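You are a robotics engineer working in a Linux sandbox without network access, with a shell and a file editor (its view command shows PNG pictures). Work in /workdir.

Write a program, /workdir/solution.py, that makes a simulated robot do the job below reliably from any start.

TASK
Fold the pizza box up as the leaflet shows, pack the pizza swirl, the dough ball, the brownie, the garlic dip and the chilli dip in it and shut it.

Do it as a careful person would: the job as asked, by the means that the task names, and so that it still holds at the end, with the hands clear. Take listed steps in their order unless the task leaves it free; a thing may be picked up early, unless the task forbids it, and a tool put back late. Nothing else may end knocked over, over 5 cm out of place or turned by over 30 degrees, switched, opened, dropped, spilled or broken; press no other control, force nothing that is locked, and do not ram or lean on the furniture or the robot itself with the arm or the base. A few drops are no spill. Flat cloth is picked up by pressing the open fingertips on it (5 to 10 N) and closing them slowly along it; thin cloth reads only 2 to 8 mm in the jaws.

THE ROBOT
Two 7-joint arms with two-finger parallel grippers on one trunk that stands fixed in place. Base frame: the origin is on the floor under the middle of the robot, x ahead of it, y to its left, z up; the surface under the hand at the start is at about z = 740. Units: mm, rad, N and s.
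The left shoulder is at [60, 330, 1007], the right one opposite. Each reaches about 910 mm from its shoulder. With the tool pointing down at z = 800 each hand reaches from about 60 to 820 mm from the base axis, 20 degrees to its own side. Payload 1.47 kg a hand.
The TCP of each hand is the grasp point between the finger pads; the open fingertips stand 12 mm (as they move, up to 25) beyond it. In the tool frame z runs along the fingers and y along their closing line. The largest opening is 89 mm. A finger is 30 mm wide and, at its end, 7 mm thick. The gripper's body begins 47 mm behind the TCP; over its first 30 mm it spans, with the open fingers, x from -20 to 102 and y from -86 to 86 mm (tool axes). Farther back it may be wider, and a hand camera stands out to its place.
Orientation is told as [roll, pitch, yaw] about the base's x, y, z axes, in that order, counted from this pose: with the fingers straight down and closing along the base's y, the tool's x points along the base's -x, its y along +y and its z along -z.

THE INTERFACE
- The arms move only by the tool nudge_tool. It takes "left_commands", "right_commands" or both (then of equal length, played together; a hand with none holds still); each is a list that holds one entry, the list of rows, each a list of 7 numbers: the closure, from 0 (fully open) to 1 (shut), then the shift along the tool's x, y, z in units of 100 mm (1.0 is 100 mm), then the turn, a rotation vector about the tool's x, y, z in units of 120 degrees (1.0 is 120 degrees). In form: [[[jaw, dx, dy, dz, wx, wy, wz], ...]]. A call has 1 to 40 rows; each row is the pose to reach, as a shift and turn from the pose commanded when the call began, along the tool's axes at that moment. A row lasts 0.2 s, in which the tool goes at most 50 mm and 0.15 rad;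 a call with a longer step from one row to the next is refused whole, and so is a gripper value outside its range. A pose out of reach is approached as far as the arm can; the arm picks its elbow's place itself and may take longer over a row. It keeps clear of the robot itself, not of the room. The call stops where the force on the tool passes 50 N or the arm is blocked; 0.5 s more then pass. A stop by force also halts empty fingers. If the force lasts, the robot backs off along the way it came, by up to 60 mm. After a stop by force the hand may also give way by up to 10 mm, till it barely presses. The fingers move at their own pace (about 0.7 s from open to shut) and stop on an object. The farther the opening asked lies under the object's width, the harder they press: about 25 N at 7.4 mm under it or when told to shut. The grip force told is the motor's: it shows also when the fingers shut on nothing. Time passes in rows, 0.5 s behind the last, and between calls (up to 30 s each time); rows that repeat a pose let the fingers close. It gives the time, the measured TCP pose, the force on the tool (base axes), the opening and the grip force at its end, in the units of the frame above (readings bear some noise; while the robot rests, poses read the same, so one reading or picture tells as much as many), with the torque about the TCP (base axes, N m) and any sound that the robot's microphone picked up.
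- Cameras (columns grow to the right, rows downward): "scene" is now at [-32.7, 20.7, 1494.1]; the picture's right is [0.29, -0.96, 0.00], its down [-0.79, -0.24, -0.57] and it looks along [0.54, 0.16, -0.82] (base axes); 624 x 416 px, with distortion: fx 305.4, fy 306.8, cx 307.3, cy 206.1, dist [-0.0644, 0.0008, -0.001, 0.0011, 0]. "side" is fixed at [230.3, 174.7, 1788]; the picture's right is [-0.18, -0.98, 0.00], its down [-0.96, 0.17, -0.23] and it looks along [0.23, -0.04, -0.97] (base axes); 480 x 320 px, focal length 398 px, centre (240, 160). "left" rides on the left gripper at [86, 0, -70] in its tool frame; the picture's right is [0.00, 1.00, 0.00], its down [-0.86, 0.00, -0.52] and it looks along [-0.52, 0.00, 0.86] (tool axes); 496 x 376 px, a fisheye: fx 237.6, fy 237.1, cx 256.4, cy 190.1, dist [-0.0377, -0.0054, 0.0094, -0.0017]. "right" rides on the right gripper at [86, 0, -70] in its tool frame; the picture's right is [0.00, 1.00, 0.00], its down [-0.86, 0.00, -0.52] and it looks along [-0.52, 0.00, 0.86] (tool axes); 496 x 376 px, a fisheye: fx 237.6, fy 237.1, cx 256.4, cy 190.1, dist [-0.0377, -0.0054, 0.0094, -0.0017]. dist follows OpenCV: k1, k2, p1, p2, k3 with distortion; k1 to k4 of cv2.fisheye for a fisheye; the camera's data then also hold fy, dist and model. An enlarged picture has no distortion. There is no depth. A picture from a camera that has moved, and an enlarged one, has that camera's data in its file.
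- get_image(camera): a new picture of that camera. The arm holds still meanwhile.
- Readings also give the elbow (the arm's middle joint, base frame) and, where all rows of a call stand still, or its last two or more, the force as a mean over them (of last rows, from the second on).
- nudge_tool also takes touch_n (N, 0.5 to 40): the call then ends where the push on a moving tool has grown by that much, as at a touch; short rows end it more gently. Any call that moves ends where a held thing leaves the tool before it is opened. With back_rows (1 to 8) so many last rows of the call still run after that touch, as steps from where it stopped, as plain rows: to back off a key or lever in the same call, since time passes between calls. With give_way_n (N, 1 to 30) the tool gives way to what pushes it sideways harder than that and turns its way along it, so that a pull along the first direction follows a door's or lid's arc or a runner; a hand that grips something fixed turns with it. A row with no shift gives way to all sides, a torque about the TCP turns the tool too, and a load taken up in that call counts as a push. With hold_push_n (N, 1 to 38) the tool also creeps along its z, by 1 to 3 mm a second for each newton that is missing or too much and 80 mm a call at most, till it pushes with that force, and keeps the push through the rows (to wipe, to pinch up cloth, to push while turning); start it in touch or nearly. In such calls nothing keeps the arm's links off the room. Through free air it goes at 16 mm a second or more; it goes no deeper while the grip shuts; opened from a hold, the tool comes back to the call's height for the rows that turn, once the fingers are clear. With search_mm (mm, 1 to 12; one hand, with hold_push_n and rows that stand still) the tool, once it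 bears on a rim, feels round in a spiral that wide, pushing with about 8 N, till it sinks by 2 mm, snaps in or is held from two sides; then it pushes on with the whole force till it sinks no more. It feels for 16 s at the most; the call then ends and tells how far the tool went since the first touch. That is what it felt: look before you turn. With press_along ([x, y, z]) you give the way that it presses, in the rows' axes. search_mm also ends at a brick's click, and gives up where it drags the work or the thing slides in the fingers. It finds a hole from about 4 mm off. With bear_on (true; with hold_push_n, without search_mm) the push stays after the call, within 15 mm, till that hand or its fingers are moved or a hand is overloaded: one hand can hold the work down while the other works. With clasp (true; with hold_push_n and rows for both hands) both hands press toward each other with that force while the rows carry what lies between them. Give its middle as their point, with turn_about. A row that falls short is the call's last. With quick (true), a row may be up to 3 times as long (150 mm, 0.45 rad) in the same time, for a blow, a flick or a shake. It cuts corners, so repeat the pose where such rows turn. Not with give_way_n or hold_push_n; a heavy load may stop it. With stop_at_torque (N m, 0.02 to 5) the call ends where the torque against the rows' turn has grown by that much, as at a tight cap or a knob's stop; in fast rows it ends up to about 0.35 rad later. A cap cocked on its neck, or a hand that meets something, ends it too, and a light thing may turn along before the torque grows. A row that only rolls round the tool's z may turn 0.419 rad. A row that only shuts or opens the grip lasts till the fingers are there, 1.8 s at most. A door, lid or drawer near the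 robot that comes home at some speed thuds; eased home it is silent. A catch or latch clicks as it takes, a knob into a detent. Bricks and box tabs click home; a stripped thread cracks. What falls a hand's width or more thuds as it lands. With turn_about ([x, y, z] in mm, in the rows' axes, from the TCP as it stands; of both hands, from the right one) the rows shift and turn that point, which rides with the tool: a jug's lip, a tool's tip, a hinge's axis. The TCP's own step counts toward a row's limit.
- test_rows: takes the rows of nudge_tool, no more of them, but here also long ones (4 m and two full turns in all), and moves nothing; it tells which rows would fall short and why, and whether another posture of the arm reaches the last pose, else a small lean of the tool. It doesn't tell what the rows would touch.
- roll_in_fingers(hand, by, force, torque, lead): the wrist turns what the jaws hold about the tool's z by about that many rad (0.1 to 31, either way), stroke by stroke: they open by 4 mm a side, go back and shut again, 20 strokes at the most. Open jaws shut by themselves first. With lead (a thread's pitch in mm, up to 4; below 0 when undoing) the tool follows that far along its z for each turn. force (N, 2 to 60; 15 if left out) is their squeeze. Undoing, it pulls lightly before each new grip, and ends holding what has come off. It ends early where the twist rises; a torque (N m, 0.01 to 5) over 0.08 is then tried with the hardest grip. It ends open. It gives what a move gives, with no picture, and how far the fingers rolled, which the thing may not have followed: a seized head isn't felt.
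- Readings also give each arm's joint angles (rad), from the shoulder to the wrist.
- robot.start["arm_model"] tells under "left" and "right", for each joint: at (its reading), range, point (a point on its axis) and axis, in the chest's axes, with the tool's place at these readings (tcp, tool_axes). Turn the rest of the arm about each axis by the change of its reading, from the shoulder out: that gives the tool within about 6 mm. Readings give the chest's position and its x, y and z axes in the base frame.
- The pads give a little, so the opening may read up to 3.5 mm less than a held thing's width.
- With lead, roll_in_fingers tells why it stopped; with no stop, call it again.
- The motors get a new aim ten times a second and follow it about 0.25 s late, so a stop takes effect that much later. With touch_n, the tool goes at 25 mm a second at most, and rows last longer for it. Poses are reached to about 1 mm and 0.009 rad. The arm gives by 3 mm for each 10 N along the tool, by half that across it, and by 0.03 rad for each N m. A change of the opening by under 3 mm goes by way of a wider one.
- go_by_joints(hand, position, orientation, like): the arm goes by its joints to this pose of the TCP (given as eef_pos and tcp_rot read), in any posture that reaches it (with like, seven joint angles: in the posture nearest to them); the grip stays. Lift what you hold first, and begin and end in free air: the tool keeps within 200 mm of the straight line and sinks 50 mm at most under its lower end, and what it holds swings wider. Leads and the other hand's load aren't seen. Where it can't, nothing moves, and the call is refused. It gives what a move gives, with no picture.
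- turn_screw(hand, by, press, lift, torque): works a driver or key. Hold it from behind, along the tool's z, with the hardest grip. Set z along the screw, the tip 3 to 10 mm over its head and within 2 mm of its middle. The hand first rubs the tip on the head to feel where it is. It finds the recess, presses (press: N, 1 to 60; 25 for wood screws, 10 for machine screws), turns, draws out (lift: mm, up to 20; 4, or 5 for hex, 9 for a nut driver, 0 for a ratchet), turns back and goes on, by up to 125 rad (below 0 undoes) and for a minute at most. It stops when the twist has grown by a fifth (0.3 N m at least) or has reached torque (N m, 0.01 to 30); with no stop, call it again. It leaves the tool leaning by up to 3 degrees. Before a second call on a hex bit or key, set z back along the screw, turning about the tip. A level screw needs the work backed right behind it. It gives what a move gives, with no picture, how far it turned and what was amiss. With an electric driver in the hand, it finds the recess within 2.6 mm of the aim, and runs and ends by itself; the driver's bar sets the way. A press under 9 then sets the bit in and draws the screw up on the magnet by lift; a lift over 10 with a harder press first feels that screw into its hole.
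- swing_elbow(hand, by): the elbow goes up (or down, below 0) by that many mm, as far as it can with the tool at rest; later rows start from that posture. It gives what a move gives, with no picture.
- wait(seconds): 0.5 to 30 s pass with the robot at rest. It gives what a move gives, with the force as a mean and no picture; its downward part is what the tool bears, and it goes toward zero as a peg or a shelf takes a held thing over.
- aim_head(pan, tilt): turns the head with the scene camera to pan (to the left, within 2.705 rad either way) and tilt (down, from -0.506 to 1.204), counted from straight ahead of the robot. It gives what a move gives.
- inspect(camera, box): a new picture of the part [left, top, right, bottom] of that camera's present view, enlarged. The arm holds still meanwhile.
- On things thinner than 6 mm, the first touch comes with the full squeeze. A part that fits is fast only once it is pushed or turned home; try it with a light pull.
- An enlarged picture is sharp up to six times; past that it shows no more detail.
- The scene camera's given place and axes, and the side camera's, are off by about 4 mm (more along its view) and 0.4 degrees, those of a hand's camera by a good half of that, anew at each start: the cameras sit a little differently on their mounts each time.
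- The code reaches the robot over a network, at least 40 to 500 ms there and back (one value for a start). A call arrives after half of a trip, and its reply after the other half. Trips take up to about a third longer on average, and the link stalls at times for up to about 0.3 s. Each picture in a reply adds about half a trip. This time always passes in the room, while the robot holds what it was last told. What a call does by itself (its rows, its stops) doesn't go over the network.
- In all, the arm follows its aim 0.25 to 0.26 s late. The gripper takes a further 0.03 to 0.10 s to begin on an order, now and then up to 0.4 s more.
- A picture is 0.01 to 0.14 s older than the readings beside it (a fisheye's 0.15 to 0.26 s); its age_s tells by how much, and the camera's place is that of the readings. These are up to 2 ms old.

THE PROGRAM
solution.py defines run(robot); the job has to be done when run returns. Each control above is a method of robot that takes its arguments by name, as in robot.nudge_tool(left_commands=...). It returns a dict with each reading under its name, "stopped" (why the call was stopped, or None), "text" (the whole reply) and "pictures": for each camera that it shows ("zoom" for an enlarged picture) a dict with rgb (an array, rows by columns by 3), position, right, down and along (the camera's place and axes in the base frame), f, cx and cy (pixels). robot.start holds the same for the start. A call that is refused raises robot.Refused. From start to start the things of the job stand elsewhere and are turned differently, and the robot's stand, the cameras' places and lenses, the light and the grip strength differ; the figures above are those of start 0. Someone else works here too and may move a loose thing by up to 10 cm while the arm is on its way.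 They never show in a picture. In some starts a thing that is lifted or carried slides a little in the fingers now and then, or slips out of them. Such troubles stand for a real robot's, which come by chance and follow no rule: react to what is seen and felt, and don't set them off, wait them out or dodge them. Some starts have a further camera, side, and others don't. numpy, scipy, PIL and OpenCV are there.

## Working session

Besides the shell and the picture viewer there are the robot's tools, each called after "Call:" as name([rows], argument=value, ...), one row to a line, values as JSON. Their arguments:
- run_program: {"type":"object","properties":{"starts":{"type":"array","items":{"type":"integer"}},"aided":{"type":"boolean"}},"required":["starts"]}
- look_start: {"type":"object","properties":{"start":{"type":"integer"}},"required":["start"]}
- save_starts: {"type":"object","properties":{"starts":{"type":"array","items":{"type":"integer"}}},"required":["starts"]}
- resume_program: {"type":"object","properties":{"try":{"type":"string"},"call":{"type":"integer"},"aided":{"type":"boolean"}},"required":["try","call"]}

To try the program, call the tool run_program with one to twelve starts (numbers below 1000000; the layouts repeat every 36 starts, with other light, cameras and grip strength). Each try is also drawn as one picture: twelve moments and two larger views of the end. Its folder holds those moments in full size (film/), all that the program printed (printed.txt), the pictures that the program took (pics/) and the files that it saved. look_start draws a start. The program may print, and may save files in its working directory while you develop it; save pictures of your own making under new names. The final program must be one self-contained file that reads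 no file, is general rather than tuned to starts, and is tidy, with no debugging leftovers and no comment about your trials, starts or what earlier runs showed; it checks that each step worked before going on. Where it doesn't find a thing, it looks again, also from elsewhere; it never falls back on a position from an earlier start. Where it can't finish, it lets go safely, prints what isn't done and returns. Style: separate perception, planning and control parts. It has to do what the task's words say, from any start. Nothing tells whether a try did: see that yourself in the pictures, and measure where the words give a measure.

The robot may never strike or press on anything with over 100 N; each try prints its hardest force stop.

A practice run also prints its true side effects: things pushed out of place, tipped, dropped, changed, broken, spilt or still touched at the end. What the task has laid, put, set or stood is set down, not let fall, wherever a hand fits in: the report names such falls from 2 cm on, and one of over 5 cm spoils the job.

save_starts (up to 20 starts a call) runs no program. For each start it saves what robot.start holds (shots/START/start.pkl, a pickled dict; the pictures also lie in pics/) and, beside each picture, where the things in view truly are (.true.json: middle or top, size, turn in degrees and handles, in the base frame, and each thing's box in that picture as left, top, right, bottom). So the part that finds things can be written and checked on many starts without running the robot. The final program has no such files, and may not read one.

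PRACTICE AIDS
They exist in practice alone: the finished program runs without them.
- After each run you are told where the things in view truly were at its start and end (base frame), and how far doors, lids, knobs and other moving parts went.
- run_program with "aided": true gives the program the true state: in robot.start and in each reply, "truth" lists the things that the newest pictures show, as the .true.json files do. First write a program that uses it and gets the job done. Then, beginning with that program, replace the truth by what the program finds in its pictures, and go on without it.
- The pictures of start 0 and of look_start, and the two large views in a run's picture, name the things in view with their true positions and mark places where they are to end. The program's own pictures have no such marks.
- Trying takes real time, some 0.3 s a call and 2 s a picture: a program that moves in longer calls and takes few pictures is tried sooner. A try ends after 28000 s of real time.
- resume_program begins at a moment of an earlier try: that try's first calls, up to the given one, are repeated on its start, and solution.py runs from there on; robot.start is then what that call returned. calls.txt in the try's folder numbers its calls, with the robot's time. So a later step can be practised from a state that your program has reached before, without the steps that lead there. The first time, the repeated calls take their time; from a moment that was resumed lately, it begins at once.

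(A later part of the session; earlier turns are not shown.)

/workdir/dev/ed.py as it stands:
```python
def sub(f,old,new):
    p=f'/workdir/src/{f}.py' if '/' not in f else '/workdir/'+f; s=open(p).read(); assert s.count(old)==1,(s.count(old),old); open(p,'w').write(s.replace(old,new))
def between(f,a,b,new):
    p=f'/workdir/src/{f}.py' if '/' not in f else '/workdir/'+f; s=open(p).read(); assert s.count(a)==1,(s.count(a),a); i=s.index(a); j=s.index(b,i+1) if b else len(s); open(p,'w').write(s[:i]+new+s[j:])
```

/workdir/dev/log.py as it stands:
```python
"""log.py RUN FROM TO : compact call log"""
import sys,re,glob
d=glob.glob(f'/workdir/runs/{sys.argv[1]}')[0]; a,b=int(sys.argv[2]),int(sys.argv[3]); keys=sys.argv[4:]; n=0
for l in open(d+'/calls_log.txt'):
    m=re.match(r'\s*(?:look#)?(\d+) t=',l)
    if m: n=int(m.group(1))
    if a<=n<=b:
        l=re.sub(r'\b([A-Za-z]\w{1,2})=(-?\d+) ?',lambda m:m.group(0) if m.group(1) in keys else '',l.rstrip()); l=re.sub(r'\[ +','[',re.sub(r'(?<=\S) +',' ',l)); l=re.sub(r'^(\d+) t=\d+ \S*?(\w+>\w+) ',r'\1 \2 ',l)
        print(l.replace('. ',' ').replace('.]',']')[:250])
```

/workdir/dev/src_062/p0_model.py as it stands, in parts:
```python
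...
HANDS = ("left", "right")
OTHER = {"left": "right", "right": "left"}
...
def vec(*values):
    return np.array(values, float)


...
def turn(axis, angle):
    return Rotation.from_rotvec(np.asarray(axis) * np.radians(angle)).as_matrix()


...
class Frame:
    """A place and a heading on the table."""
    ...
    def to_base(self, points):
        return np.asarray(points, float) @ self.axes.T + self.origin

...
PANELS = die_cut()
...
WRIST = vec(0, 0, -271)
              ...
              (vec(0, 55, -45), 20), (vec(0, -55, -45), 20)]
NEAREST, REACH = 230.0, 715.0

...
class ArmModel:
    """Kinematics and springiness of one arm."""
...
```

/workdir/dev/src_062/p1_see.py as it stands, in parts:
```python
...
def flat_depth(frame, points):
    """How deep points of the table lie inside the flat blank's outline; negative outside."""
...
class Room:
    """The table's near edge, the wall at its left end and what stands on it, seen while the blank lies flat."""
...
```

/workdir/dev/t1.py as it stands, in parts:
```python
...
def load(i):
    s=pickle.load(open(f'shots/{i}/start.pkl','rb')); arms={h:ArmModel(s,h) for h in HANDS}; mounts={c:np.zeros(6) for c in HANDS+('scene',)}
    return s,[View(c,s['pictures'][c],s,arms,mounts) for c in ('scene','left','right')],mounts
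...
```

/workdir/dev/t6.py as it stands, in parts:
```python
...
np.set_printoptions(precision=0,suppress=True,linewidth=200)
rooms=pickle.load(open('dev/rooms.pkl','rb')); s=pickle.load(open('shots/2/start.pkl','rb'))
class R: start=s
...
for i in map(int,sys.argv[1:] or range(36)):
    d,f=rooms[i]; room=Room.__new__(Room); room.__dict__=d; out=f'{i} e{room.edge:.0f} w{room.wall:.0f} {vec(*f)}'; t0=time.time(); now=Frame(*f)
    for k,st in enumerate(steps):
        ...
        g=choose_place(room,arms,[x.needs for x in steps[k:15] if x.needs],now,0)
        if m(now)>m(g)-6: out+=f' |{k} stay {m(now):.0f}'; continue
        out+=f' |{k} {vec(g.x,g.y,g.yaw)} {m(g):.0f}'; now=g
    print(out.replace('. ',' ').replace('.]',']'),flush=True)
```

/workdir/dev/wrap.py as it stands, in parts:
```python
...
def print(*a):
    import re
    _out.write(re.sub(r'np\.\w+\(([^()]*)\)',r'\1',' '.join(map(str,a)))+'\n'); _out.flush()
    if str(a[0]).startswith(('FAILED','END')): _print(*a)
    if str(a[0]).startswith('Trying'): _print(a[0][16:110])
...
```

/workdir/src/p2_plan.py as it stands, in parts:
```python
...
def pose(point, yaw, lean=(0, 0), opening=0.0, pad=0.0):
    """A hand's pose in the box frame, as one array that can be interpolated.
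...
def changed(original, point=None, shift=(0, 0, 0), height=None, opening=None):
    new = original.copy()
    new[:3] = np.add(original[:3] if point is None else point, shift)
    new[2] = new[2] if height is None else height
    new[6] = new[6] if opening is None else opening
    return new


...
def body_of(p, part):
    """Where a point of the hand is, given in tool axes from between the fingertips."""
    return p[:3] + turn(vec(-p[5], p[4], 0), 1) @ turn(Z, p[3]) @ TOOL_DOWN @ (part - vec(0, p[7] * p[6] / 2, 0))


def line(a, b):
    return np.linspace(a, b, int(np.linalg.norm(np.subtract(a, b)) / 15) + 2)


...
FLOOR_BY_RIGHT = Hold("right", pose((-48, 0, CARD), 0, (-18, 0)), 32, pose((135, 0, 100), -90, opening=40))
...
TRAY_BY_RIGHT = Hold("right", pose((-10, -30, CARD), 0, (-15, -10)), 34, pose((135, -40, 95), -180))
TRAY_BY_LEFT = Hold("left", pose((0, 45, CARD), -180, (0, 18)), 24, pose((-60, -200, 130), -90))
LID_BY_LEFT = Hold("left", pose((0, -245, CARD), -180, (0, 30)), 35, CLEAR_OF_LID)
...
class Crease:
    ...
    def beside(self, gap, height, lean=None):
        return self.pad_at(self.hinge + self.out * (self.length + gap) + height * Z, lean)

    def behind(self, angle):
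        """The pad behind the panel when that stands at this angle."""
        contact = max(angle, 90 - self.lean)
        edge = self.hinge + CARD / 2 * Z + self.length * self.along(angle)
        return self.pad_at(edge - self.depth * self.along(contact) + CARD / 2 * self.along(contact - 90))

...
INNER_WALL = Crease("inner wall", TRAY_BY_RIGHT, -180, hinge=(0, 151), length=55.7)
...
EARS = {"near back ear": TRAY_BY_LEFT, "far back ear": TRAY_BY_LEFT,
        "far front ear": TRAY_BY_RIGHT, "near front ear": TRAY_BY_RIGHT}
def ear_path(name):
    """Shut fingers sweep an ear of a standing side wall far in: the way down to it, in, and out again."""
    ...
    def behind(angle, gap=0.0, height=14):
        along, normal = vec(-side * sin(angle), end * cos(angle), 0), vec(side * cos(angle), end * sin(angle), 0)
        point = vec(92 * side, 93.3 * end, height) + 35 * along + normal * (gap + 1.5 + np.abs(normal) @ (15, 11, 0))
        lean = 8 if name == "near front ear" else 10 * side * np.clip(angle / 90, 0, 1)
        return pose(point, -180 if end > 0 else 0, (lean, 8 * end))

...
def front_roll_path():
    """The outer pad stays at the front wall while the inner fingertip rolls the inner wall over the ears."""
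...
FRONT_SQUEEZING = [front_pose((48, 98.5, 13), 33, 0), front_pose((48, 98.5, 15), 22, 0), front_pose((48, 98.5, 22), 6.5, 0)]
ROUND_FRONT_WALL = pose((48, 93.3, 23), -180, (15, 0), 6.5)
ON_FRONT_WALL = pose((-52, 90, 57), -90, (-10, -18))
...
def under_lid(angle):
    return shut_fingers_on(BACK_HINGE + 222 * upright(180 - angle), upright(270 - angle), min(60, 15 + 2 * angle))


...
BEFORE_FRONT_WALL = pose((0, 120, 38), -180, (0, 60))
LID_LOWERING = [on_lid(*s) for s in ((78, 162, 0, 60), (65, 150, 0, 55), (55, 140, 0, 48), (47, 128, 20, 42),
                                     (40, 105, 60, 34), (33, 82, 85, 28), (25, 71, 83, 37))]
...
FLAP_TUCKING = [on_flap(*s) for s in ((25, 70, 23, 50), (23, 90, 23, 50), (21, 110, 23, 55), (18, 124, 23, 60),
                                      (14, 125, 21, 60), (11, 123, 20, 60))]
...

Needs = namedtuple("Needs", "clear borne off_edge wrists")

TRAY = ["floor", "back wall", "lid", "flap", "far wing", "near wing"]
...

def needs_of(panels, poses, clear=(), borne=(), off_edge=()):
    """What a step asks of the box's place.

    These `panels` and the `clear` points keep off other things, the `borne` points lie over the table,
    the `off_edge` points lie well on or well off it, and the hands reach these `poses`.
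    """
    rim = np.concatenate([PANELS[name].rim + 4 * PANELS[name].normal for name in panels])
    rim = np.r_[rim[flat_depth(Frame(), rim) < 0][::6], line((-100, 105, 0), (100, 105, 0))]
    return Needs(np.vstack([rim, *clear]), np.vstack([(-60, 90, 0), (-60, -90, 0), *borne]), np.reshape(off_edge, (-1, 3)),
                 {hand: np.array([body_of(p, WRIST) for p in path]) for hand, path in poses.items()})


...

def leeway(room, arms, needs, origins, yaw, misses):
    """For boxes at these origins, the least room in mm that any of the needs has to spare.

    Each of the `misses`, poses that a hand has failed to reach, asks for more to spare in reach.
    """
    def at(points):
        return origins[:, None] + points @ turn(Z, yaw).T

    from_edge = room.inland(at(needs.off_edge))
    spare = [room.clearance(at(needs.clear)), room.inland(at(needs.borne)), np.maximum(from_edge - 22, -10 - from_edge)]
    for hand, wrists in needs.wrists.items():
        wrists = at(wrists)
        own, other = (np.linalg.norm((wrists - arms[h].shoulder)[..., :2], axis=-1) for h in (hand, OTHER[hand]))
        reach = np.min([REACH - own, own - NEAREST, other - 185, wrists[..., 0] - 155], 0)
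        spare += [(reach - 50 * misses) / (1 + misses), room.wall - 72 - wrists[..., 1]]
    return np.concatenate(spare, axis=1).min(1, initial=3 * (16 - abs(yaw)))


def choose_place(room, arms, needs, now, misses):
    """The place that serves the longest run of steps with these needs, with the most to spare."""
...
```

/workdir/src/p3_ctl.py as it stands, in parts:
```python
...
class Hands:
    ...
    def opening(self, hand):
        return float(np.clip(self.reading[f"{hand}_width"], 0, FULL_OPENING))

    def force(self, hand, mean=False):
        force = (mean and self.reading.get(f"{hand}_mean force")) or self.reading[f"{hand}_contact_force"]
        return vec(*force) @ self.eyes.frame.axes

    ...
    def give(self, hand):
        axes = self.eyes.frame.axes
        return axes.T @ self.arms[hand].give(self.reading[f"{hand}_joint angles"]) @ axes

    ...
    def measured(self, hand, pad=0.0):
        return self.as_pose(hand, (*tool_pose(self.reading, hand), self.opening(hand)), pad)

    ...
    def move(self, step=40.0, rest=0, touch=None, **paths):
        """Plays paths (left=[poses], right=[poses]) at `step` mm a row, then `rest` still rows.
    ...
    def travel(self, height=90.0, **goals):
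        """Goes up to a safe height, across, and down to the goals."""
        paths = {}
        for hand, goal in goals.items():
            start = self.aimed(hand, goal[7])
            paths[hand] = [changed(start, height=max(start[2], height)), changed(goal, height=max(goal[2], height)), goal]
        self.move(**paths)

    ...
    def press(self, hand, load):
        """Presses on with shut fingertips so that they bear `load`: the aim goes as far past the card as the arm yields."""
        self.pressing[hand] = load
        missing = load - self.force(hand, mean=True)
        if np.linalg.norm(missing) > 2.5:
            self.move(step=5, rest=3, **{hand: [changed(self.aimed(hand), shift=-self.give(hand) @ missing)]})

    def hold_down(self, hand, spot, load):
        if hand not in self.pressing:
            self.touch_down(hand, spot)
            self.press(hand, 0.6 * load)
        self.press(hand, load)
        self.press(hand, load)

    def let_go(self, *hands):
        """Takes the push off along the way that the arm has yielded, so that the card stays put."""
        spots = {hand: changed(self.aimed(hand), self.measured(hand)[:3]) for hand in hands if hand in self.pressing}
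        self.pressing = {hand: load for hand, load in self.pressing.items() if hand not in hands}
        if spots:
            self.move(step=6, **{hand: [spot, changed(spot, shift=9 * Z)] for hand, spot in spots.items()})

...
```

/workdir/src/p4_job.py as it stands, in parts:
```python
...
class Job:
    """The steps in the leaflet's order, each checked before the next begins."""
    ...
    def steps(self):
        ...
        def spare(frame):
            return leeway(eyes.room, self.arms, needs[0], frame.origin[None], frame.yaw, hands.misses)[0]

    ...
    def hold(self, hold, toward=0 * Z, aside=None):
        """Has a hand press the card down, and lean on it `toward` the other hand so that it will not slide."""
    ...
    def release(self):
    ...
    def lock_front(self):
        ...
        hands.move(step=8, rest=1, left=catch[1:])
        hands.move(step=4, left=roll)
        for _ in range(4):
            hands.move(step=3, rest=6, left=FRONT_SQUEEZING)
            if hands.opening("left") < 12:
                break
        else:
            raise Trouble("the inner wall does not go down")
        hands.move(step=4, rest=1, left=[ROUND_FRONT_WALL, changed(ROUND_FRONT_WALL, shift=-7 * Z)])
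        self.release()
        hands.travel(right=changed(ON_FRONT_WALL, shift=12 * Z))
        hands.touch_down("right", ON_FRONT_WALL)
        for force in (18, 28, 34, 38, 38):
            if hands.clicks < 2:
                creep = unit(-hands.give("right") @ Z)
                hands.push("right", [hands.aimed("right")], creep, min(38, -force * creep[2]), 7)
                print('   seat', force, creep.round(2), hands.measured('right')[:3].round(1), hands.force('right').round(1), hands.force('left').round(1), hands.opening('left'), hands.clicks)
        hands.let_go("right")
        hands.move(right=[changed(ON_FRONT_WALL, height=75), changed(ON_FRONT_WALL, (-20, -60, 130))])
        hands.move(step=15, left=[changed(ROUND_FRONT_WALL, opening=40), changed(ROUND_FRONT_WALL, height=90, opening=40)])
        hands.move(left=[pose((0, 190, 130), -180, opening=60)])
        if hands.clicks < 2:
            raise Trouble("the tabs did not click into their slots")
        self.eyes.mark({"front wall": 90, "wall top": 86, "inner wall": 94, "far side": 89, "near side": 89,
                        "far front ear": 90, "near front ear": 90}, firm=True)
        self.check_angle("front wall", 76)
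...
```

Call:
resume_program(try="062_start12", call=209, aided=true)

```text
start 12: the program ran to its end; ended at 630 s after 137 calls; force stops 0; side effects: none; picture: runs/066_start12/film.png
truly, at the start (base frame, mm): pizza box middle [509.0, 207.0, 741.0], turned 144.0 degrees; pizza swirl middle [439.0, 454.0, 761.0], turned 101.0 degrees; pizza box inside top [508.0, 205.0, 743.0], turned 144.0 degrees; dough ball middle [532.0, 472.0, 764.0], turned 141.0 degrees; brownie middle [625.0, 490.0, 760.0], turned 109.0 degrees; garlic dip middle [470.0, 539.0, 762.0], turned -79.0 degrees; chilli dip middle [564.0, 558.0, 762.0], turned -59.0 degrees; pizza box lid middle [367.0, 11.0, 741.0], turned to -0.0 degrees (shut 90.0, open 0.0); pizza box back wall middle [437.0, 107.0, 741.0], turned to -0.0 degrees (shut 90.0, open 0.0); pizza box left lid wing middle [452.0, -55.0, 741.0], turned to 0.0 degrees (shut 90.0, open 0.0); pizza box right lid wing middle [278.0, 72.0, 741.0], turned to 0.0 degrees (shut 90.0, open 0.0); pizza box right front ear middle [486.0, 375.0, 741.0], turned to -0.0 degrees (shut 90.0, open 0.0); pizza box left back ear middle [532.0, 38.0, 741.0], turned to 0.0 degrees (shut 90.0, open 0.0); pizza box lid flap middle [300.0, -80.0, 741.0], turned to 0.0 degrees (shut 90.0, open 0.0); pizza box right back ear middle [342.0, 177.0, 741.0], turned to 0.0 degrees (shut 90.0, open 0.0); pizza box right side middle [414.0, 276.0, 741.0], turned to 0.0 degrees (shut 90.0, open 0.0)
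truly, at the end (base frame, mm): pizza box middle [481.0, 191.0, 742.0], turned 168.0 degrees; pizza swirl middle [439.0, 454.0, 761.0], turned 101.0 degrees; pizza box inside top [481.0, 189.0, 743.0], turned 168.0 degrees; dough ball middle [532.0, 472.0, 764.0], turned 141.0 degrees; brownie middle [625.0, 490.0, 760.0], turned 109.0 degrees; garlic dip middle [470.0, 539.0, 762.0], turned -79.0 degrees; chilli dip middle [564.0, 558.0, 762.0], turned -59.0 degrees; pizza box wall top middle [500.0, 282.0, 795.0], turned to 88.7 degrees (shut 90.0, open 0.0); pizza box right front ear middle [439.0, 295.0, 768.0], turned to 89.6 degrees (shut 90.0, open 0.0); pizza box left front ear middle [561.0, 270.0, 768.0], turned to 89.6 degrees (shut 90.0, open 0.0); pizza box inner wall middle [499.0, 278.0, 769.0], turned to 90.6 degrees (shut 90.0, open 0.0); pizza box front wall middle [501.0, 285.0, 768.0], turned to 89.5 degrees (shut 90.0, open 0.0); pizza box right side middle [391.0, 209.0, 768.0], turned to 89.3 degrees (shut 90.0, open 0.0); pizza box left side middle [571.0, 172.0, 768.0], turned to 89.4 degrees (shut 90.0, open 0.0); pizza box right back ear middle [401.0, 111.0, 768.0], turned to 88.8 degrees (shut 90.0, open 0.0); pizza box left back ear middle [523.0, 86.0, 768.0], turned to 88.6 degrees (shut 90.0, open 0.0)
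truly, parts that move: pizza box lid turns from 90 (shut) to 0 (open) degrees: -0 at the start, -0 to -0 on the way, -0 at the end; pizza box back wall turns from 90 (shut) to 0 (open) degrees: -0 at the start, -0.1 to 0.4 on the way, 0 at the end; pizza box left lid wing turns from 90 (shut) to 0 (open) degrees: 0 at the start, 0 to 0 on the way, 0 at the end; pizza box right lid wing turns from 90 (shut) to 0 (open) degrees: 0 at the start, 0 to 0 on the way, 0 at the end; pizza box right front ear turns from 90 (shut) to 0 (open) degrees: -0 at the start, -0 to 91.5 on the way, 89.6 at the end; pizza box left back ear turns from 90 (shut) to 0 (open) degrees: 0 at the start, 0 to 88.8 on the way, 88.6 at the end; pizza box lid flap turns from 90 (shut) to 0 (open) degrees: 0 at the start, 0 to 0 on the way, 0 at the end; pizza box right back ear turns from 90 (shut) to 0 (open) degrees: 0 at the start, 0 to 89 on the way, 88.8 at the end
lock the front wall over the ears: stopped in row 8 (right hand): the arm was blocked; the com
lock the front wall over the ears: stopped in row 8 (right hand): the arm was blocked; the com
lock the front wall over the ears: stopped in row 8 (right hand): the arm was blocked; the com
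lock the front wall over the ears: stopped in row 8 (right hand): the arm was blocked; the com
FAILED call 340 Trouble('stopped in row 8 (right hand): the arm was blocked; the commanded pose is now the measured one') @ perform:1344 > lock_front:1542 > push:1173 Fs=89 Ns=89 Ffe=90 Nfe=90 Fbe=89 Nbe=89 f1=90 f2=90 f3=90
```

```bash
cd /workdir; grep seat runs/066_start12/out.txt; python dev/log.py 066_start12 214 232 f1 f2 f3 | sed 's/ e[-0-9,]*//g; s/| R(still).*F\[[^]]*\]//' | cut -c1-150
```

```text
   seat 18 [-0.1 -0.3 -0.9] [-51.8  90.   57.3] [-0.4 -0.7 16.4] [ 0.1  0.5 -1.6] 9.6 0
   seat 28 [-0.1 -0.3 -0.9] [-51.9  89.8  56. ] [ 0.2 -0.3 28.4] [ 0.7  0.5 -2. ] 9.6 2
   seat 18 [-0.1 -0.3 -0.9] [-51.7  90.   57.2] [-0.4 -0.6 17.5] [-0.6  0.8  0.1] 9.6 2
   seat 28 [-0.1 -0.3 -0.9] [-51.5  89.9  56.7] [-0.7  0.2 27.1] [ 1.3 -0.2  0.1] 9.6 2
   seat 18 [-0.1 -0.3 -0.9] [-51.6  90.8  57. ] [ 0.4  0.3 17.6] [ 0.3  0.4 -0.7] 9.6 2
   seat 28 [-0.1 -0.3 -0.9] [-51.6  90.7  56.8] [-0.   0.8 27.3] [ 1.3  0.  -0.3] 9.6 2
   seat 18 [-0.1 -0.3 -0.9] [-52.9  90.5  56.8] [-0.6 -0.1 18.3] [-0.   0.1 -0.1] 9.7 2
   seat 28 [-0.1 -0.3 -0.9] [-53.2  90.1  56.5] [ 0.3  2.2 27.1] [ 0.4 -0.4 -0.6] 9.7 2
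   seat 18 [-0.1 -0.3 -0.9] [-53.5  90.3  55.9] [-0.8  0.5 17.1] [ 1.2  0.8 -1.1] 9.8 2
   seat 28 [-0.1 -0.3 -0.9] [-53.4  90.1  55.8] [-0.6  0.6 27. ] [ 1.5  0.1 -0.1] 9.8 2
214 perform>lock_front | L n21 [51.4 86.2 19.9] y-180 l[0 0] w26.4 F[0.7 4.8 6.2]  f1=90 f2=83 f3=71
215 perform>lock_front | L n12 [48.3 96.3 18.8] y-180 l[0 -0] w9.0 F[3.9 2.9 -6.2]  f1=90 f2=70 f3=110
216 perform>lock_front | L n5 [46.9 96.1 19.9] y-180 l[15 -0] w9.0 F[-6 4.7 9.7]  f1=90 f2=70 f3=110
217 release>let_go | R n8 [-13 -30.5 15.3] y1 l[-15 -10] w0.0 F[-0.1 -0.3 -0.2] f1=90 f2=71 f3=109
218 lock_front>release | R n2 [-12.7 -30.2 96.4] y1 l[-15 -10] w0.0 F[-0.3 -0.5 0.1] f1=90 f2=71 f3=109
219 lock_front>travel | R n16 [-51.8 89.8 67.9] y-90 l[-10 -18] w0.0 F[0.2 0.5 0.1] f1=90 f2=71 f3=109
220 lock_front>touch_down | R n1 [-51.9 89.2 63.5] y-90 l[-10 -18] w0.0 F[0.5 -0.2 -0.2] f1=90 f2=71 f3=109
221 lock_front>touch_down | R n7 [-51.9 89.4 58.2] y-90 l[-10 -18] w0.0 F[-0.7 -0.9 0.5] f1=90 f2=71 f3=109
      ! stopped in row 6 (right hand): the force on the tool changed by as much as was asked; the commanded pose now lies on the row's line, as far al
222 lock_front>push | R n8 [-51.8 90 57.3] y-90 l[-11 -19] w0.0 F[-0.4 -0.7 16.4] f1=90 f2=73 f3=107
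223 lock_front>push | R n8 [-51.9 89.8 56 ] y-90 l[-11 -20] w0.0 F[0.2 -0.3 28.4] f1=90 f2=80 f3=100
      ! heard: click, click
224 lock_front>push | R n8 [-52.1 88.7 55.4] y-90 l[-11 -21] w0.0 F[-1.1 -1.5 1.7] f1=90 f2=86 f3=95
      ! stopped in row 8 (right hand): the arm was blocked; the commanded pose is now the measured one
225 back_out>back_out | L n12 [57.6 94 109.4] y-180 l[15 -0] w22.0 F[0.4 0.2 0.4]  f1=90 f2=84 f3=95
226 release>let_go | R n3 [-52.3 89.9 65.3] y-90 l[-11 -21] w0.0 F[0.4 -0.1 0.6] f1=90 f2=84 f3=95
227 back_out>release | R n1 [-51.7 90.3 96.2] y-90 l[-11 -21] w0.0 F[0.2 0.7 0.2] f1=90 f2=84 f3=95
  look#230 t=408 [473.1 189.9 -9.8] moved [1.1 -0.2 -0.6]rr [0.1 -1.1 0.2] tilt 0 f1=90 f2=84 f3=95
231 hold>travel | L n6 [134.3 -38.5 94.3] y-180 l[-0 0] w0.0 F[0.5 0.4 0.5] f1=90 f2=84 f3=95
232 hover>travel | R n16 [-10.3 -30.3 90.3] y-0 l[-15 -10] w0.0 F[1.5 1.2 1.3] f1=90 f2=84 f3=95
```

```bash
cd /workdir; cat > /tmp/g.py <<'E'
import pickle,glob
exec(''.join(open(f'src/{n}.py').read() for n in ('p0_model',)))
np.set_printoptions(precision=2,suppress=True)
for s in (12,2,5,9,18,31):
    st=pickle.load(open(f'shots/{s}/start.pkl','rb')); arms={h:ArmModel(st,h) for h in HANDS}
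    best={}
    for l in pickle.load(open(f'runs/062_start{s}/looks.pkl','rb')):
        r=l['reading']
        for h in HANDS:
            F=vec(*r[h+'_contact_force'])
            if F[2]>20:
                d=arms[h].give(r[h+'_joint angles'])@F
                if np.linalg.norm(d)>best.get(h,(0,))[0]: best[h]=(round(np.linalg.norm(d),1),F.round(),l['n'],r[h+'_eef_pos'])
    print(s,best)
st=pickle.load(open(f'shots/12/start.pkl','rb')); arm=ArmModel(st,'right')
E
python /tmp/g.py; grep -h "^22[2-4] " runs/066_start12/calls_log.txt | cut -c1-140; ls runs/066_start12; sed -n 1,3p runs/066_start12/calls.txt | cut -c1-400; grep -n "hold_push" runs/066_start12/calls.txt | head -3 | cut -c1-600
```

```text
12 {'right': (np.float64(32.5), array([ 1.,  0., 35.]), 191, [450.1, 157.9, 769.3]), 'left': (np.float64(22.2), array([ 4., -2., 33.]), 112, [513.6, 132.7, 769.6])}
2 {'right': (np.float64(30.4), array([ 0., -0., 35.]), 135, [462.1, 85.0, 769.4]), 'left': (np.float64(23.4), array([ 6., -0., 32.]), 87, [530.9, 72.8, 769.8])}
5 {'right': (np.float64(26.5), array([ 1.,  2., 32.]), 210, [363.1, 76.4, 769.4]), 'left': (np.float64(29.2), array([ 4., -2., 36.]), 453, [389.6, -116.3, 763.8])}
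9 {'right': (np.float64(28.7), array([ 0.,  1., 34.]), 156, [434.0, 82.2, 769.5]), 'left': (np.float64(27.7), array([ 5., -0., 35.]), 307, [413.0, -112.8, 764.1])}
18 {'right': (np.float64(30.5), array([ 0., -0., 33.]), 174, [452.2, 125.4, 769.5]), 'left': (np.float64(27.4), array([ 4., -0., 37.]), 307, [442.2, -72.8, 763.9])}
31 {'right': (np.float64(31.6), array([ 0., -1., 33.]), 216, [397.8, 232.9, 769.4]), 'left': (np.float64(22.8), array([ 5.,  0., 36.]), 435, [407.3, 31.8, 764.1])}
222 t=398 perform>lock_front>push | R n8 [-51.8  90.   57.3] y-90 l[-11. -19.] w0.0 F[-0.4 -0.7 16.4] e197,-129,1182 Fs=90 Ns=88 Ffe=90 Nfe=
223 t=400 perform>lock_front>push | R n8 [-51.9  89.8  56. ] y-90 l[-11. -20.] w0.0 F[ 0.2 -0.3 28.4] e193,-134,1182 Fs=90 Ns=89 Ffe=90 Nfe=
224 t=402 perform>lock_front>push | R n8 [-52.1  88.7  55.4] y-90 l[-11. -21.] w0.0 F[-1.1 -1.5  1.7] e194,-136,1184 Fs=90 Ns=89 Ffe=90 Nfe=
calls.txt
calls_log.txt
film
film.png
looks.pkl
out.txt
pics
printed.txt
solution.py
1 1.4 s swing_elbow
2 1.6 s get_image
3 1.8 s get_image
```

```bash
cd /workdir; grep -B1 "was blocked" runs/0[56]*/calls_log.txt | grep -v "was blocked\|^--" | sed 's/  */ /g' | cut -c1-190 | awk -F'calls_log' '!s[$1]++' ; cat > /tmp/g.py <<'E'
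import pickle,sys
exec(''.join(open(f'src/{n}.py').read() for n in ('p0_model','p1_see','p2_plan','p3_ctl','p4_job')))
np.set_printoptions(precision=0,suppress=True,linewidth=200)
rooms=pickle.load(open('dev/rooms.pkl','rb')); s=pickle.load(open('shots/2/start.pkl','rb'))
class R: start=s
job=Job(R); arms=job.arms; steps=job.steps()
def dist(f,p,h): return np.linalg.norm((f.to_base(p[:3])-arms[h].shoulder)[:2])
for i in range(36):
    d,f=rooms[i]; room=Room.__new__(Room); room.__dict__=d; out=f'{i} e{room.edge:.0f} w{room.wall:.0f} {vec(*f)}'; now=Frame(*f); D=[]
    for k,st in enumerate(steps):
        if not st.needs or k>14: continue
        m=lambda fr:leeway(room,arms,st.needs,fr.origin[None],fr.yaw,0)[0]
        if m(now)<=-7:
            g=choose_place(room,arms,[x.needs for x in steps[k:15] if x.needs],now,0)
            if m(now)>m(g)-6: out+=f' |{k} stay {m(now):.0f}'
            else: out+=f' |{k} {vec(g.x,g.y,g.yaw)} {m(g):.0f}'; now=g
        if k==1: D.append(dist(now,FLOOR_BY_RIGHT.spot,'right'))
        if k==7: D+=[dist(now,TRAY_BY_RIGHT.spot,'right'),dist(now,ON_FRONT_WALL,'right')]
        if k==11: D.append(dist(now,LID_BY_LEFT.spot,'left'))
    print(out.replace('. ',' ').replace('.]',']'),vec(*D),flush=True)
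E
python /tmp/g.py
```

```text
runs/051_start12/calls_log.txt- ! the left forearm leant on something, up to 31 N
runs/051_start18/calls_log.txt- ! the left wrist leant on something, up to 30 N
runs/061_start31/calls_log.txt- ! the left wrist leant on something, up to 37 N
runs/062_start2/calls_log.txt- ! the left wrist leant on something, up to 21 N
runs/065_start12/calls_log.txt- ! heard: click, click
runs/066_start12/calls_log.txt-224 t=402 perform>lock_front>push | R n8 [-52.1 88.7 55.4] y-90 l[-11. -21.] w0.0 F[-1.1 -1.5 1.7] e194,-136,1184 Fs=90 Ns=89 Ffe=90 Nfe=90 Fbe=89 Nbe=89 f1=90
0 e240 w554 [401  62  -8] |2 [425 110   0] 19 [495. 543. 616. 591.]
1 e240 w652 [435 174  -3] |1 [410 210   0] 8 [619. 613. 697. 506.]
2 e292 w604 [478 121   2] |9 [515 165  -4] 14 [583. 587. 651. 599.]
3 e188 w656 [368 183   4] |2 [390 215   0] 8 [572. 607. 693. 488.]
4 e292 w556 [467  96 -33] |1 [420 105  -8] 24 [541. 534. 621. 570.]
5 e184 w554 [370 110  20] |1 [345 110   0] 20 |2 [375 115  12] 8 |6 [400 110   0] 20 [500. 527. 603. 576.]
6 e196 w700 [329 255  -1] |1 [405 235   0] 11 |9 [445 270  -8] 16 [639. 631. 718. 463.]
7 e230 w602 [381 182   3] |2 [445 165  -4] 32 [579. 597. 680. 550.]
8 e288 w652 [447 233  18] |4 [425 210  -8] 24 [646. 621. 715. 491.]
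9 e236 w554 [453  91 -23] |1 [445 125  -8] 21 [572. 566. 651. 569.]
10 e284 w656 [449 176  26] |1 [415 200  -8] 24 [619. 607. 702. 492.]
11 e284 w606 [461 121 -15] [584. 573. 667. 558.]
12 e340 w652 [508 205 -36] |1 [455 185  -8] 14 [627. 618. 708. 530.]
13 e188 w604 [413  51 -13] |1 [395 125   0] 16 |9 [415 160   0] 16 [538. 535. 614. 546.]
14 e188 w652 [464 188 -26] |1 [435 215  -8] 16 [642. 630. 724. 494.]
15 e288 w698 [417 288  12] |2 [485 265  -8] 23 [683. 700. 792. 497.]
16 e240 w604 [451 134  15] |9 [490 175  -8] 16 [569. 582. 625. 561.]
17 e230 w652 [366 187  15] |2 [410 210   0] 12 [568. 613. 697. 506.]
18 e336 w604 [475 169   8] |2 [460 160  -8] 12 [614. 602. 689. 551.]
19 e292 w648 [618 188  -1] |1 [420 200  -8] 24 [621. 610. 704. 495.]
20 e190 w652 [459 190  -9] |1 [415 210  -4] 4 [624. 615. 705. 497.]
21 e232 w702 [410 179  22] |1 [405 225   4] 4 |7 [375 220 -12] 4 |10 [485 265  -4] 16 [627. 602. 708. 512.]
22 e288 w556 [536 127   3] |1 [415 100  -8] 16 [534. 527. 614. 571.]
23 e236 w704 [428 259 -10] |2 [440 250   0] 15 |9 [440 275   0] 16 [679. 663. 746. 484.]
24 e336 w606 [482 166  -3] |1 [450 160  -4] 16 [601. 596. 678. 557.]
25 e436 w556 [651  45 -34] |1 [505  85   0] -1 |14 [600  85   0] 16 [575. 581. 640. 662.]
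26 e188 w606 [418 113  11] |9 [420 165   4] 14 [533. 543. 596. 557.]
27 e288 w704 [467 181  25] |1 [410 240   4] 17 |9 [420 265  -8] 14 [642. 639. 718. 448.]
28 e236 w654 [416 133 -17] |9 [490 220  -8] 16 [569. 553. 655. 530.]
29 e292 w604 [473 130 -32] |1 [415 155  -8] 24 [580. 570. 662. 527.]
30 e188 w604 [369 122  18] |6 [445 170  -8] 24 [510. 600. 690. 534.]
31 e188 w700 [373 208  -1] |2 [380 235   4] 2 |6 [415 255  -4] 12 [601. 653. 746. 465.]
32 e192 w712 [482 165  -3] |1 [415 225  -4] 4 |9 [425 275  -4] 16 [637. 628. 719. 459.]
33 e240 w606 [511 158 -10] |1 [475 170  -8] 16 [626. 619. 705. 554.]
34 e292 w700 [552 250 -25] |1 [490 265  -8] 20 [713. 703. 795. 501.]
35 e288 w708 [469 215 -17] [667. 650. 753. 486.]
```

```bash
cd /workdir; cat > /tmp/e.py <<'E'
exec(open('/workdir/dev/ed.py').read())
between('p4_job','        hands.move(step=4, rest=1, left=[ROUND_FRONT_WALL, changed','        hands.let_go("right")','''        hands.move(step=4, left=[ROUND_FRONT_WALL])
        self.release()
        hands.travel(right=changed(ON_FRONT_WALL, shift=12 * Z))
        hands.hold_down("right", ON_FRONT_WALL, 34 * Z)
        for drop in (0, 5, 10, 15):
            print('   seat', drop, hands.measured('right')[:3].round(1), hands.force('right').round(1), hands.force('left').round(1), hands.opening('left'), hands.clicks)
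            if hands.clicks < 2:
                hands.move(step=2, rest=3, left=[changed(ROUND_FRONT_WALL, shift=-drop * Z)])
                hands.press("right", 34 * Z)
''')
sub('p4_job','for drop in (0, 5, 10, 15):','for drop in (6, 11, 16):')
sub('p2_plan','ROUND_FRONT_WALL = pose((48, 93.3, 23)','ROUND_FRONT_WALL = pose((48, 93.3, 22)')
sub('p3_ctl','''        """Presses on with shut fingertips so that they bear `load`: the aim goes as far past the card as the arm yields."""
        self.pressing[hand] = load
        missing = load - self.force(hand, mean=True)
''','''        """Presses on with shut fingertips so that they bear `load`: the aim goes as far past the card as the arm yields."""
        self.pressing[hand] = load
        missing = load * min(1, MOST_YIELD / np.linalg.norm(self.give(hand) @ load)) - self.force(hand, mean=True)
''')
sub('p0_model','NEAREST, REACH = 230.0, 715.0','NEAREST, FIRM_REACH, REACH = 230.0, 660.0, 715.0\nMOST_YIELD = 32.0')
between('p2_plan','def needs_of(','def leeway(','''def needs_of(panels, hold, poses, clear=(), borne=(), off_edge=()):
    """What a step asks of the box's place.

    These `panels` and the `clear` points keep off other things, the `borne` points lie over the table,
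    the `off_edge` points lie well on or well off it, and the hands reach these `poses` and can press for the `hold`.
    """
    rim = np.concatenate([PANELS[name].rim + 4 * PANELS[name].normal for name in panels])
    rim = np.r_[rim[flat_depth(Frame(), rim) < 0][::6], line((-100, 105, 0), (100, 105, 0))]
    wrists = {hand: np.array([body_of(p, WRIST) for p in poses.get(hand, []) + [hold.spot] * (hand == hold.hand)])
              for hand in HANDS}
    borne = np.vstack([(-60, 90, 0), (-60, -90, 0), hold.spot[:3] - 20 * X, *borne])
    return Needs(np.vstack([rim, *clear]), borne, np.reshape(off_edge, (-1, 3)), wrists, hold)


def crease_needs(crease, panels, room, breadth=45):
    """For folding a panel: the hand wants `room` beyond its edge, over this `breadth` to either side."""
    edge, across = crease.hinge + crease.length * crease.out, np.cross(Z, crease.out)
    beyond = edge + room * crease.out
    return needs_of(panels, crease.hold, {crease.hand: [crease.beside(9, 5), crease.behind(crease.over)]},
                    [line(beyond - breadth * across, beyond + breadth * across)],
                    off_edge=line(edge - 15 * across, edge + 15 * across))


def ear_needs(name):
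    hold, (down, inward, _) = EARS[name], ear_path(name)
    around = [down[1][:3] + 40 * turn(Z, a) @ X for a in range(0, 360, 45)] + [body_of(down[1], 70 * X)]
    return needs_of(PANELS, hold, {OTHER[hold.hand]: down + inward[::6]}, around)


def front_needs():
    catch, roll = front_roll_path()
    return needs_of(PANELS, TRAY_BY_RIGHT, {"left": [INNER_WALL.beside(9, 5)] + catch + roll[::2], "right": [ON_FRONT_WALL]},
                    [line((-25, 235, 0), (25, 235, 0))], [ON_FRONT_WALL[:3] - 15 * X])


def packing_needs():
    over_near_slot = pose((-52, 32, 0), -180, (-15, 0))
    return needs_of(TRAY, TRAY_BY_LEFT, {"left": FLAP_TUCKING + [BEFORE_FRONT_WALL, over_near_slot],
                                         "right": LID_LOWERING + [under_lid(20), under_lid(90)]},
                    [line((-40, 150, 0), (40, 150, 0))], [(-100, 96, 0), (-100, -96, 0)])


''')
sub('p2_plan','"clear borne off_edge wrists")','"clear borne off_edge wrists hold")')
sub('p2_plan','''    for hand, wrists in needs.wrists.items():
        wrists = at(wrists)
''','''    lever = np.linalg.norm((at(needs.hold.spot[:3]) - arms[needs.hold.hand].shoulder)[..., :2], axis=-1)
    spare.append(0.3 * (FIRM_REACH + 10 - lever))
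    for hand, wrists in needs.wrists.items():
        wrists = at(wrists)
''')
sub('p2_plan','0.3 * (FIRM_REACH + 10 - lever)','0.3 * (FIRM_REACH - lever)')
sub('p0_model','230.0, 660.0, 715.0','230.0, 665.0, 715.0')
E
python /tmp/e.py; python /tmp/g.py | awk '{print}' | sed 's/  */ /g'
```

```text
0 e240 w554 [401 62 -8] |2 [425 110 0] 19 [495. 543. 616. 591.]
1 e240 w652 [435 174 -3] |1 [410 210 0] 8 [619. 613. 697. 506.]
2 e292 w604 [478 121 2] |9 [515 165 -4] 14 [583. 587. 651. 599.]
3 e188 w656 [368 183 4] |2 [390 215 0] 8 [572. 607. 693. 488.]
4 e292 w556 [467 96 -33] |1 [420 105 -8] 24 [541. 534. 621. 570.]
5 e184 w554 [370 110 20] |1 [345 110 0] 20 |2 [375 115 12] 8 |6 [400 110 0] 20 [500. 527. 603. 576.]
6 e196 w700 [329 255 -1] |1 [405 235 0] 8 |9 [445 270 -8] 16 [639. 631. 718. 463.]
7 e230 w602 [381 182 3] |2 [445 165 -4] 32 [579. 597. 680. 550.]
8 e288 w652 [447 233 18] |4 [420 205 -8] 24 [646. 614. 709. 491.]
9 e236 w554 [453 91 -23] |1 [445 125 -8] 21 [572. 566. 651. 569.]
10 e284 w656 [449 176 26] |1 [415 200 -8] 14 [619. 607. 702. 492.]
11 e284 w606 [461 121 -15] [584. 573. 667. 558.]
12 e340 w652 [508 205 -36] |1 [455 185 -8] 11 [627. 618. 708. 530.]
13 e188 w604 [413 51 -13] |1 [395 125 0] 16 |9 [415 160 0] 16 [538. 535. 614. 546.]
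14 e188 w652 [464 188 -26] |1 [415 210 -4] 12 [624. 615. 705. 497.]
15 e288 w698 [417 288 12] |2 [405 235 4] 13 |9 [425 265 -8] 14 [683. 632. 712. 452.]
16 e240 w604 [451 134 15] |9 [490 175 -8] 16 [569. 582. 625. 561.]
17 e230 w652 [366 187 15] |2 [410 210 0] 12 [568. 613. 697. 506.]
18 e336 w604 [475 169 8] |2 [460 160 -8] 12 [614. 602. 689. 551.]
19 e292 w648 [618 188 -1] |1 [420 200 -8] 13 [621. 610. 704. 495.]
20 e190 w652 [459 190 -9] |1 [415 210 -4] 4 [624. 615. 705. 497.]
21 e232 w702 [410 179 22] |1 [405 225 4] 4 |7 [375 220 -12] 4 |10 [485 265 -4] 16 [627. 602. 708. 512.]
22 e288 w556 [536 127 3] |1 [415 100 -8] 16 [534. 527. 614. 571.]
23 e236 w704 [428 259 -10] |2 [415 240 4] 13 |9 [415 275 0] 16 [679. 642. 720. 465.]
24 e336 w606 [482 166 -3] |1 [450 160 -4] 16 [601. 596. 678. 557.]
25 e436 w556 [651 45 -34] |1 [505 90 0] 1 |14 [600 90 0] 20 [578. 584. 644. 658.]
26 e188 w606 [418 113 11] |9 [420 165 4] 14 [533. 543. 596. 557.]
27 e288 w704 [467 181 25] |1 [405 240 4] 7 |9 [420 265 -8] 14 [640. 636. 716. 448.]
28 e236 w654 [416 133 -17] |9 [490 220 -8] 16 [569. 553. 655. 530.]
29 e292 w604 [473 130 -32] |1 [415 155 -8] 24 [580. 570. 662. 527.]
30 e188 w604 [369 122 18] |6 [445 170 -8] 19 [510. 600. 690. 534.]
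31 e188 w700 [373 208 -1] |2 [380 235 4] 2 |6 [415 255 -4] 4 [601. 653. 746. 465.]
32 e192 w712 [482 165 -3] |1 [415 225 -4] 4 |9 [425 275 -4] 16 [637. 628. 719. 459.]
33 e240 w606 [511 158 -10] |1 [465 165 -4] 16 [613. 610. 690. 564.]
34 e292 w700 [552 250 -25] |1 [405 235 4] 9 |9 [420 265 -8] 14 [636. 632. 712. 448.]
35 e288 w708 [469 215 -17] [667. 650. 753. 486.]
```

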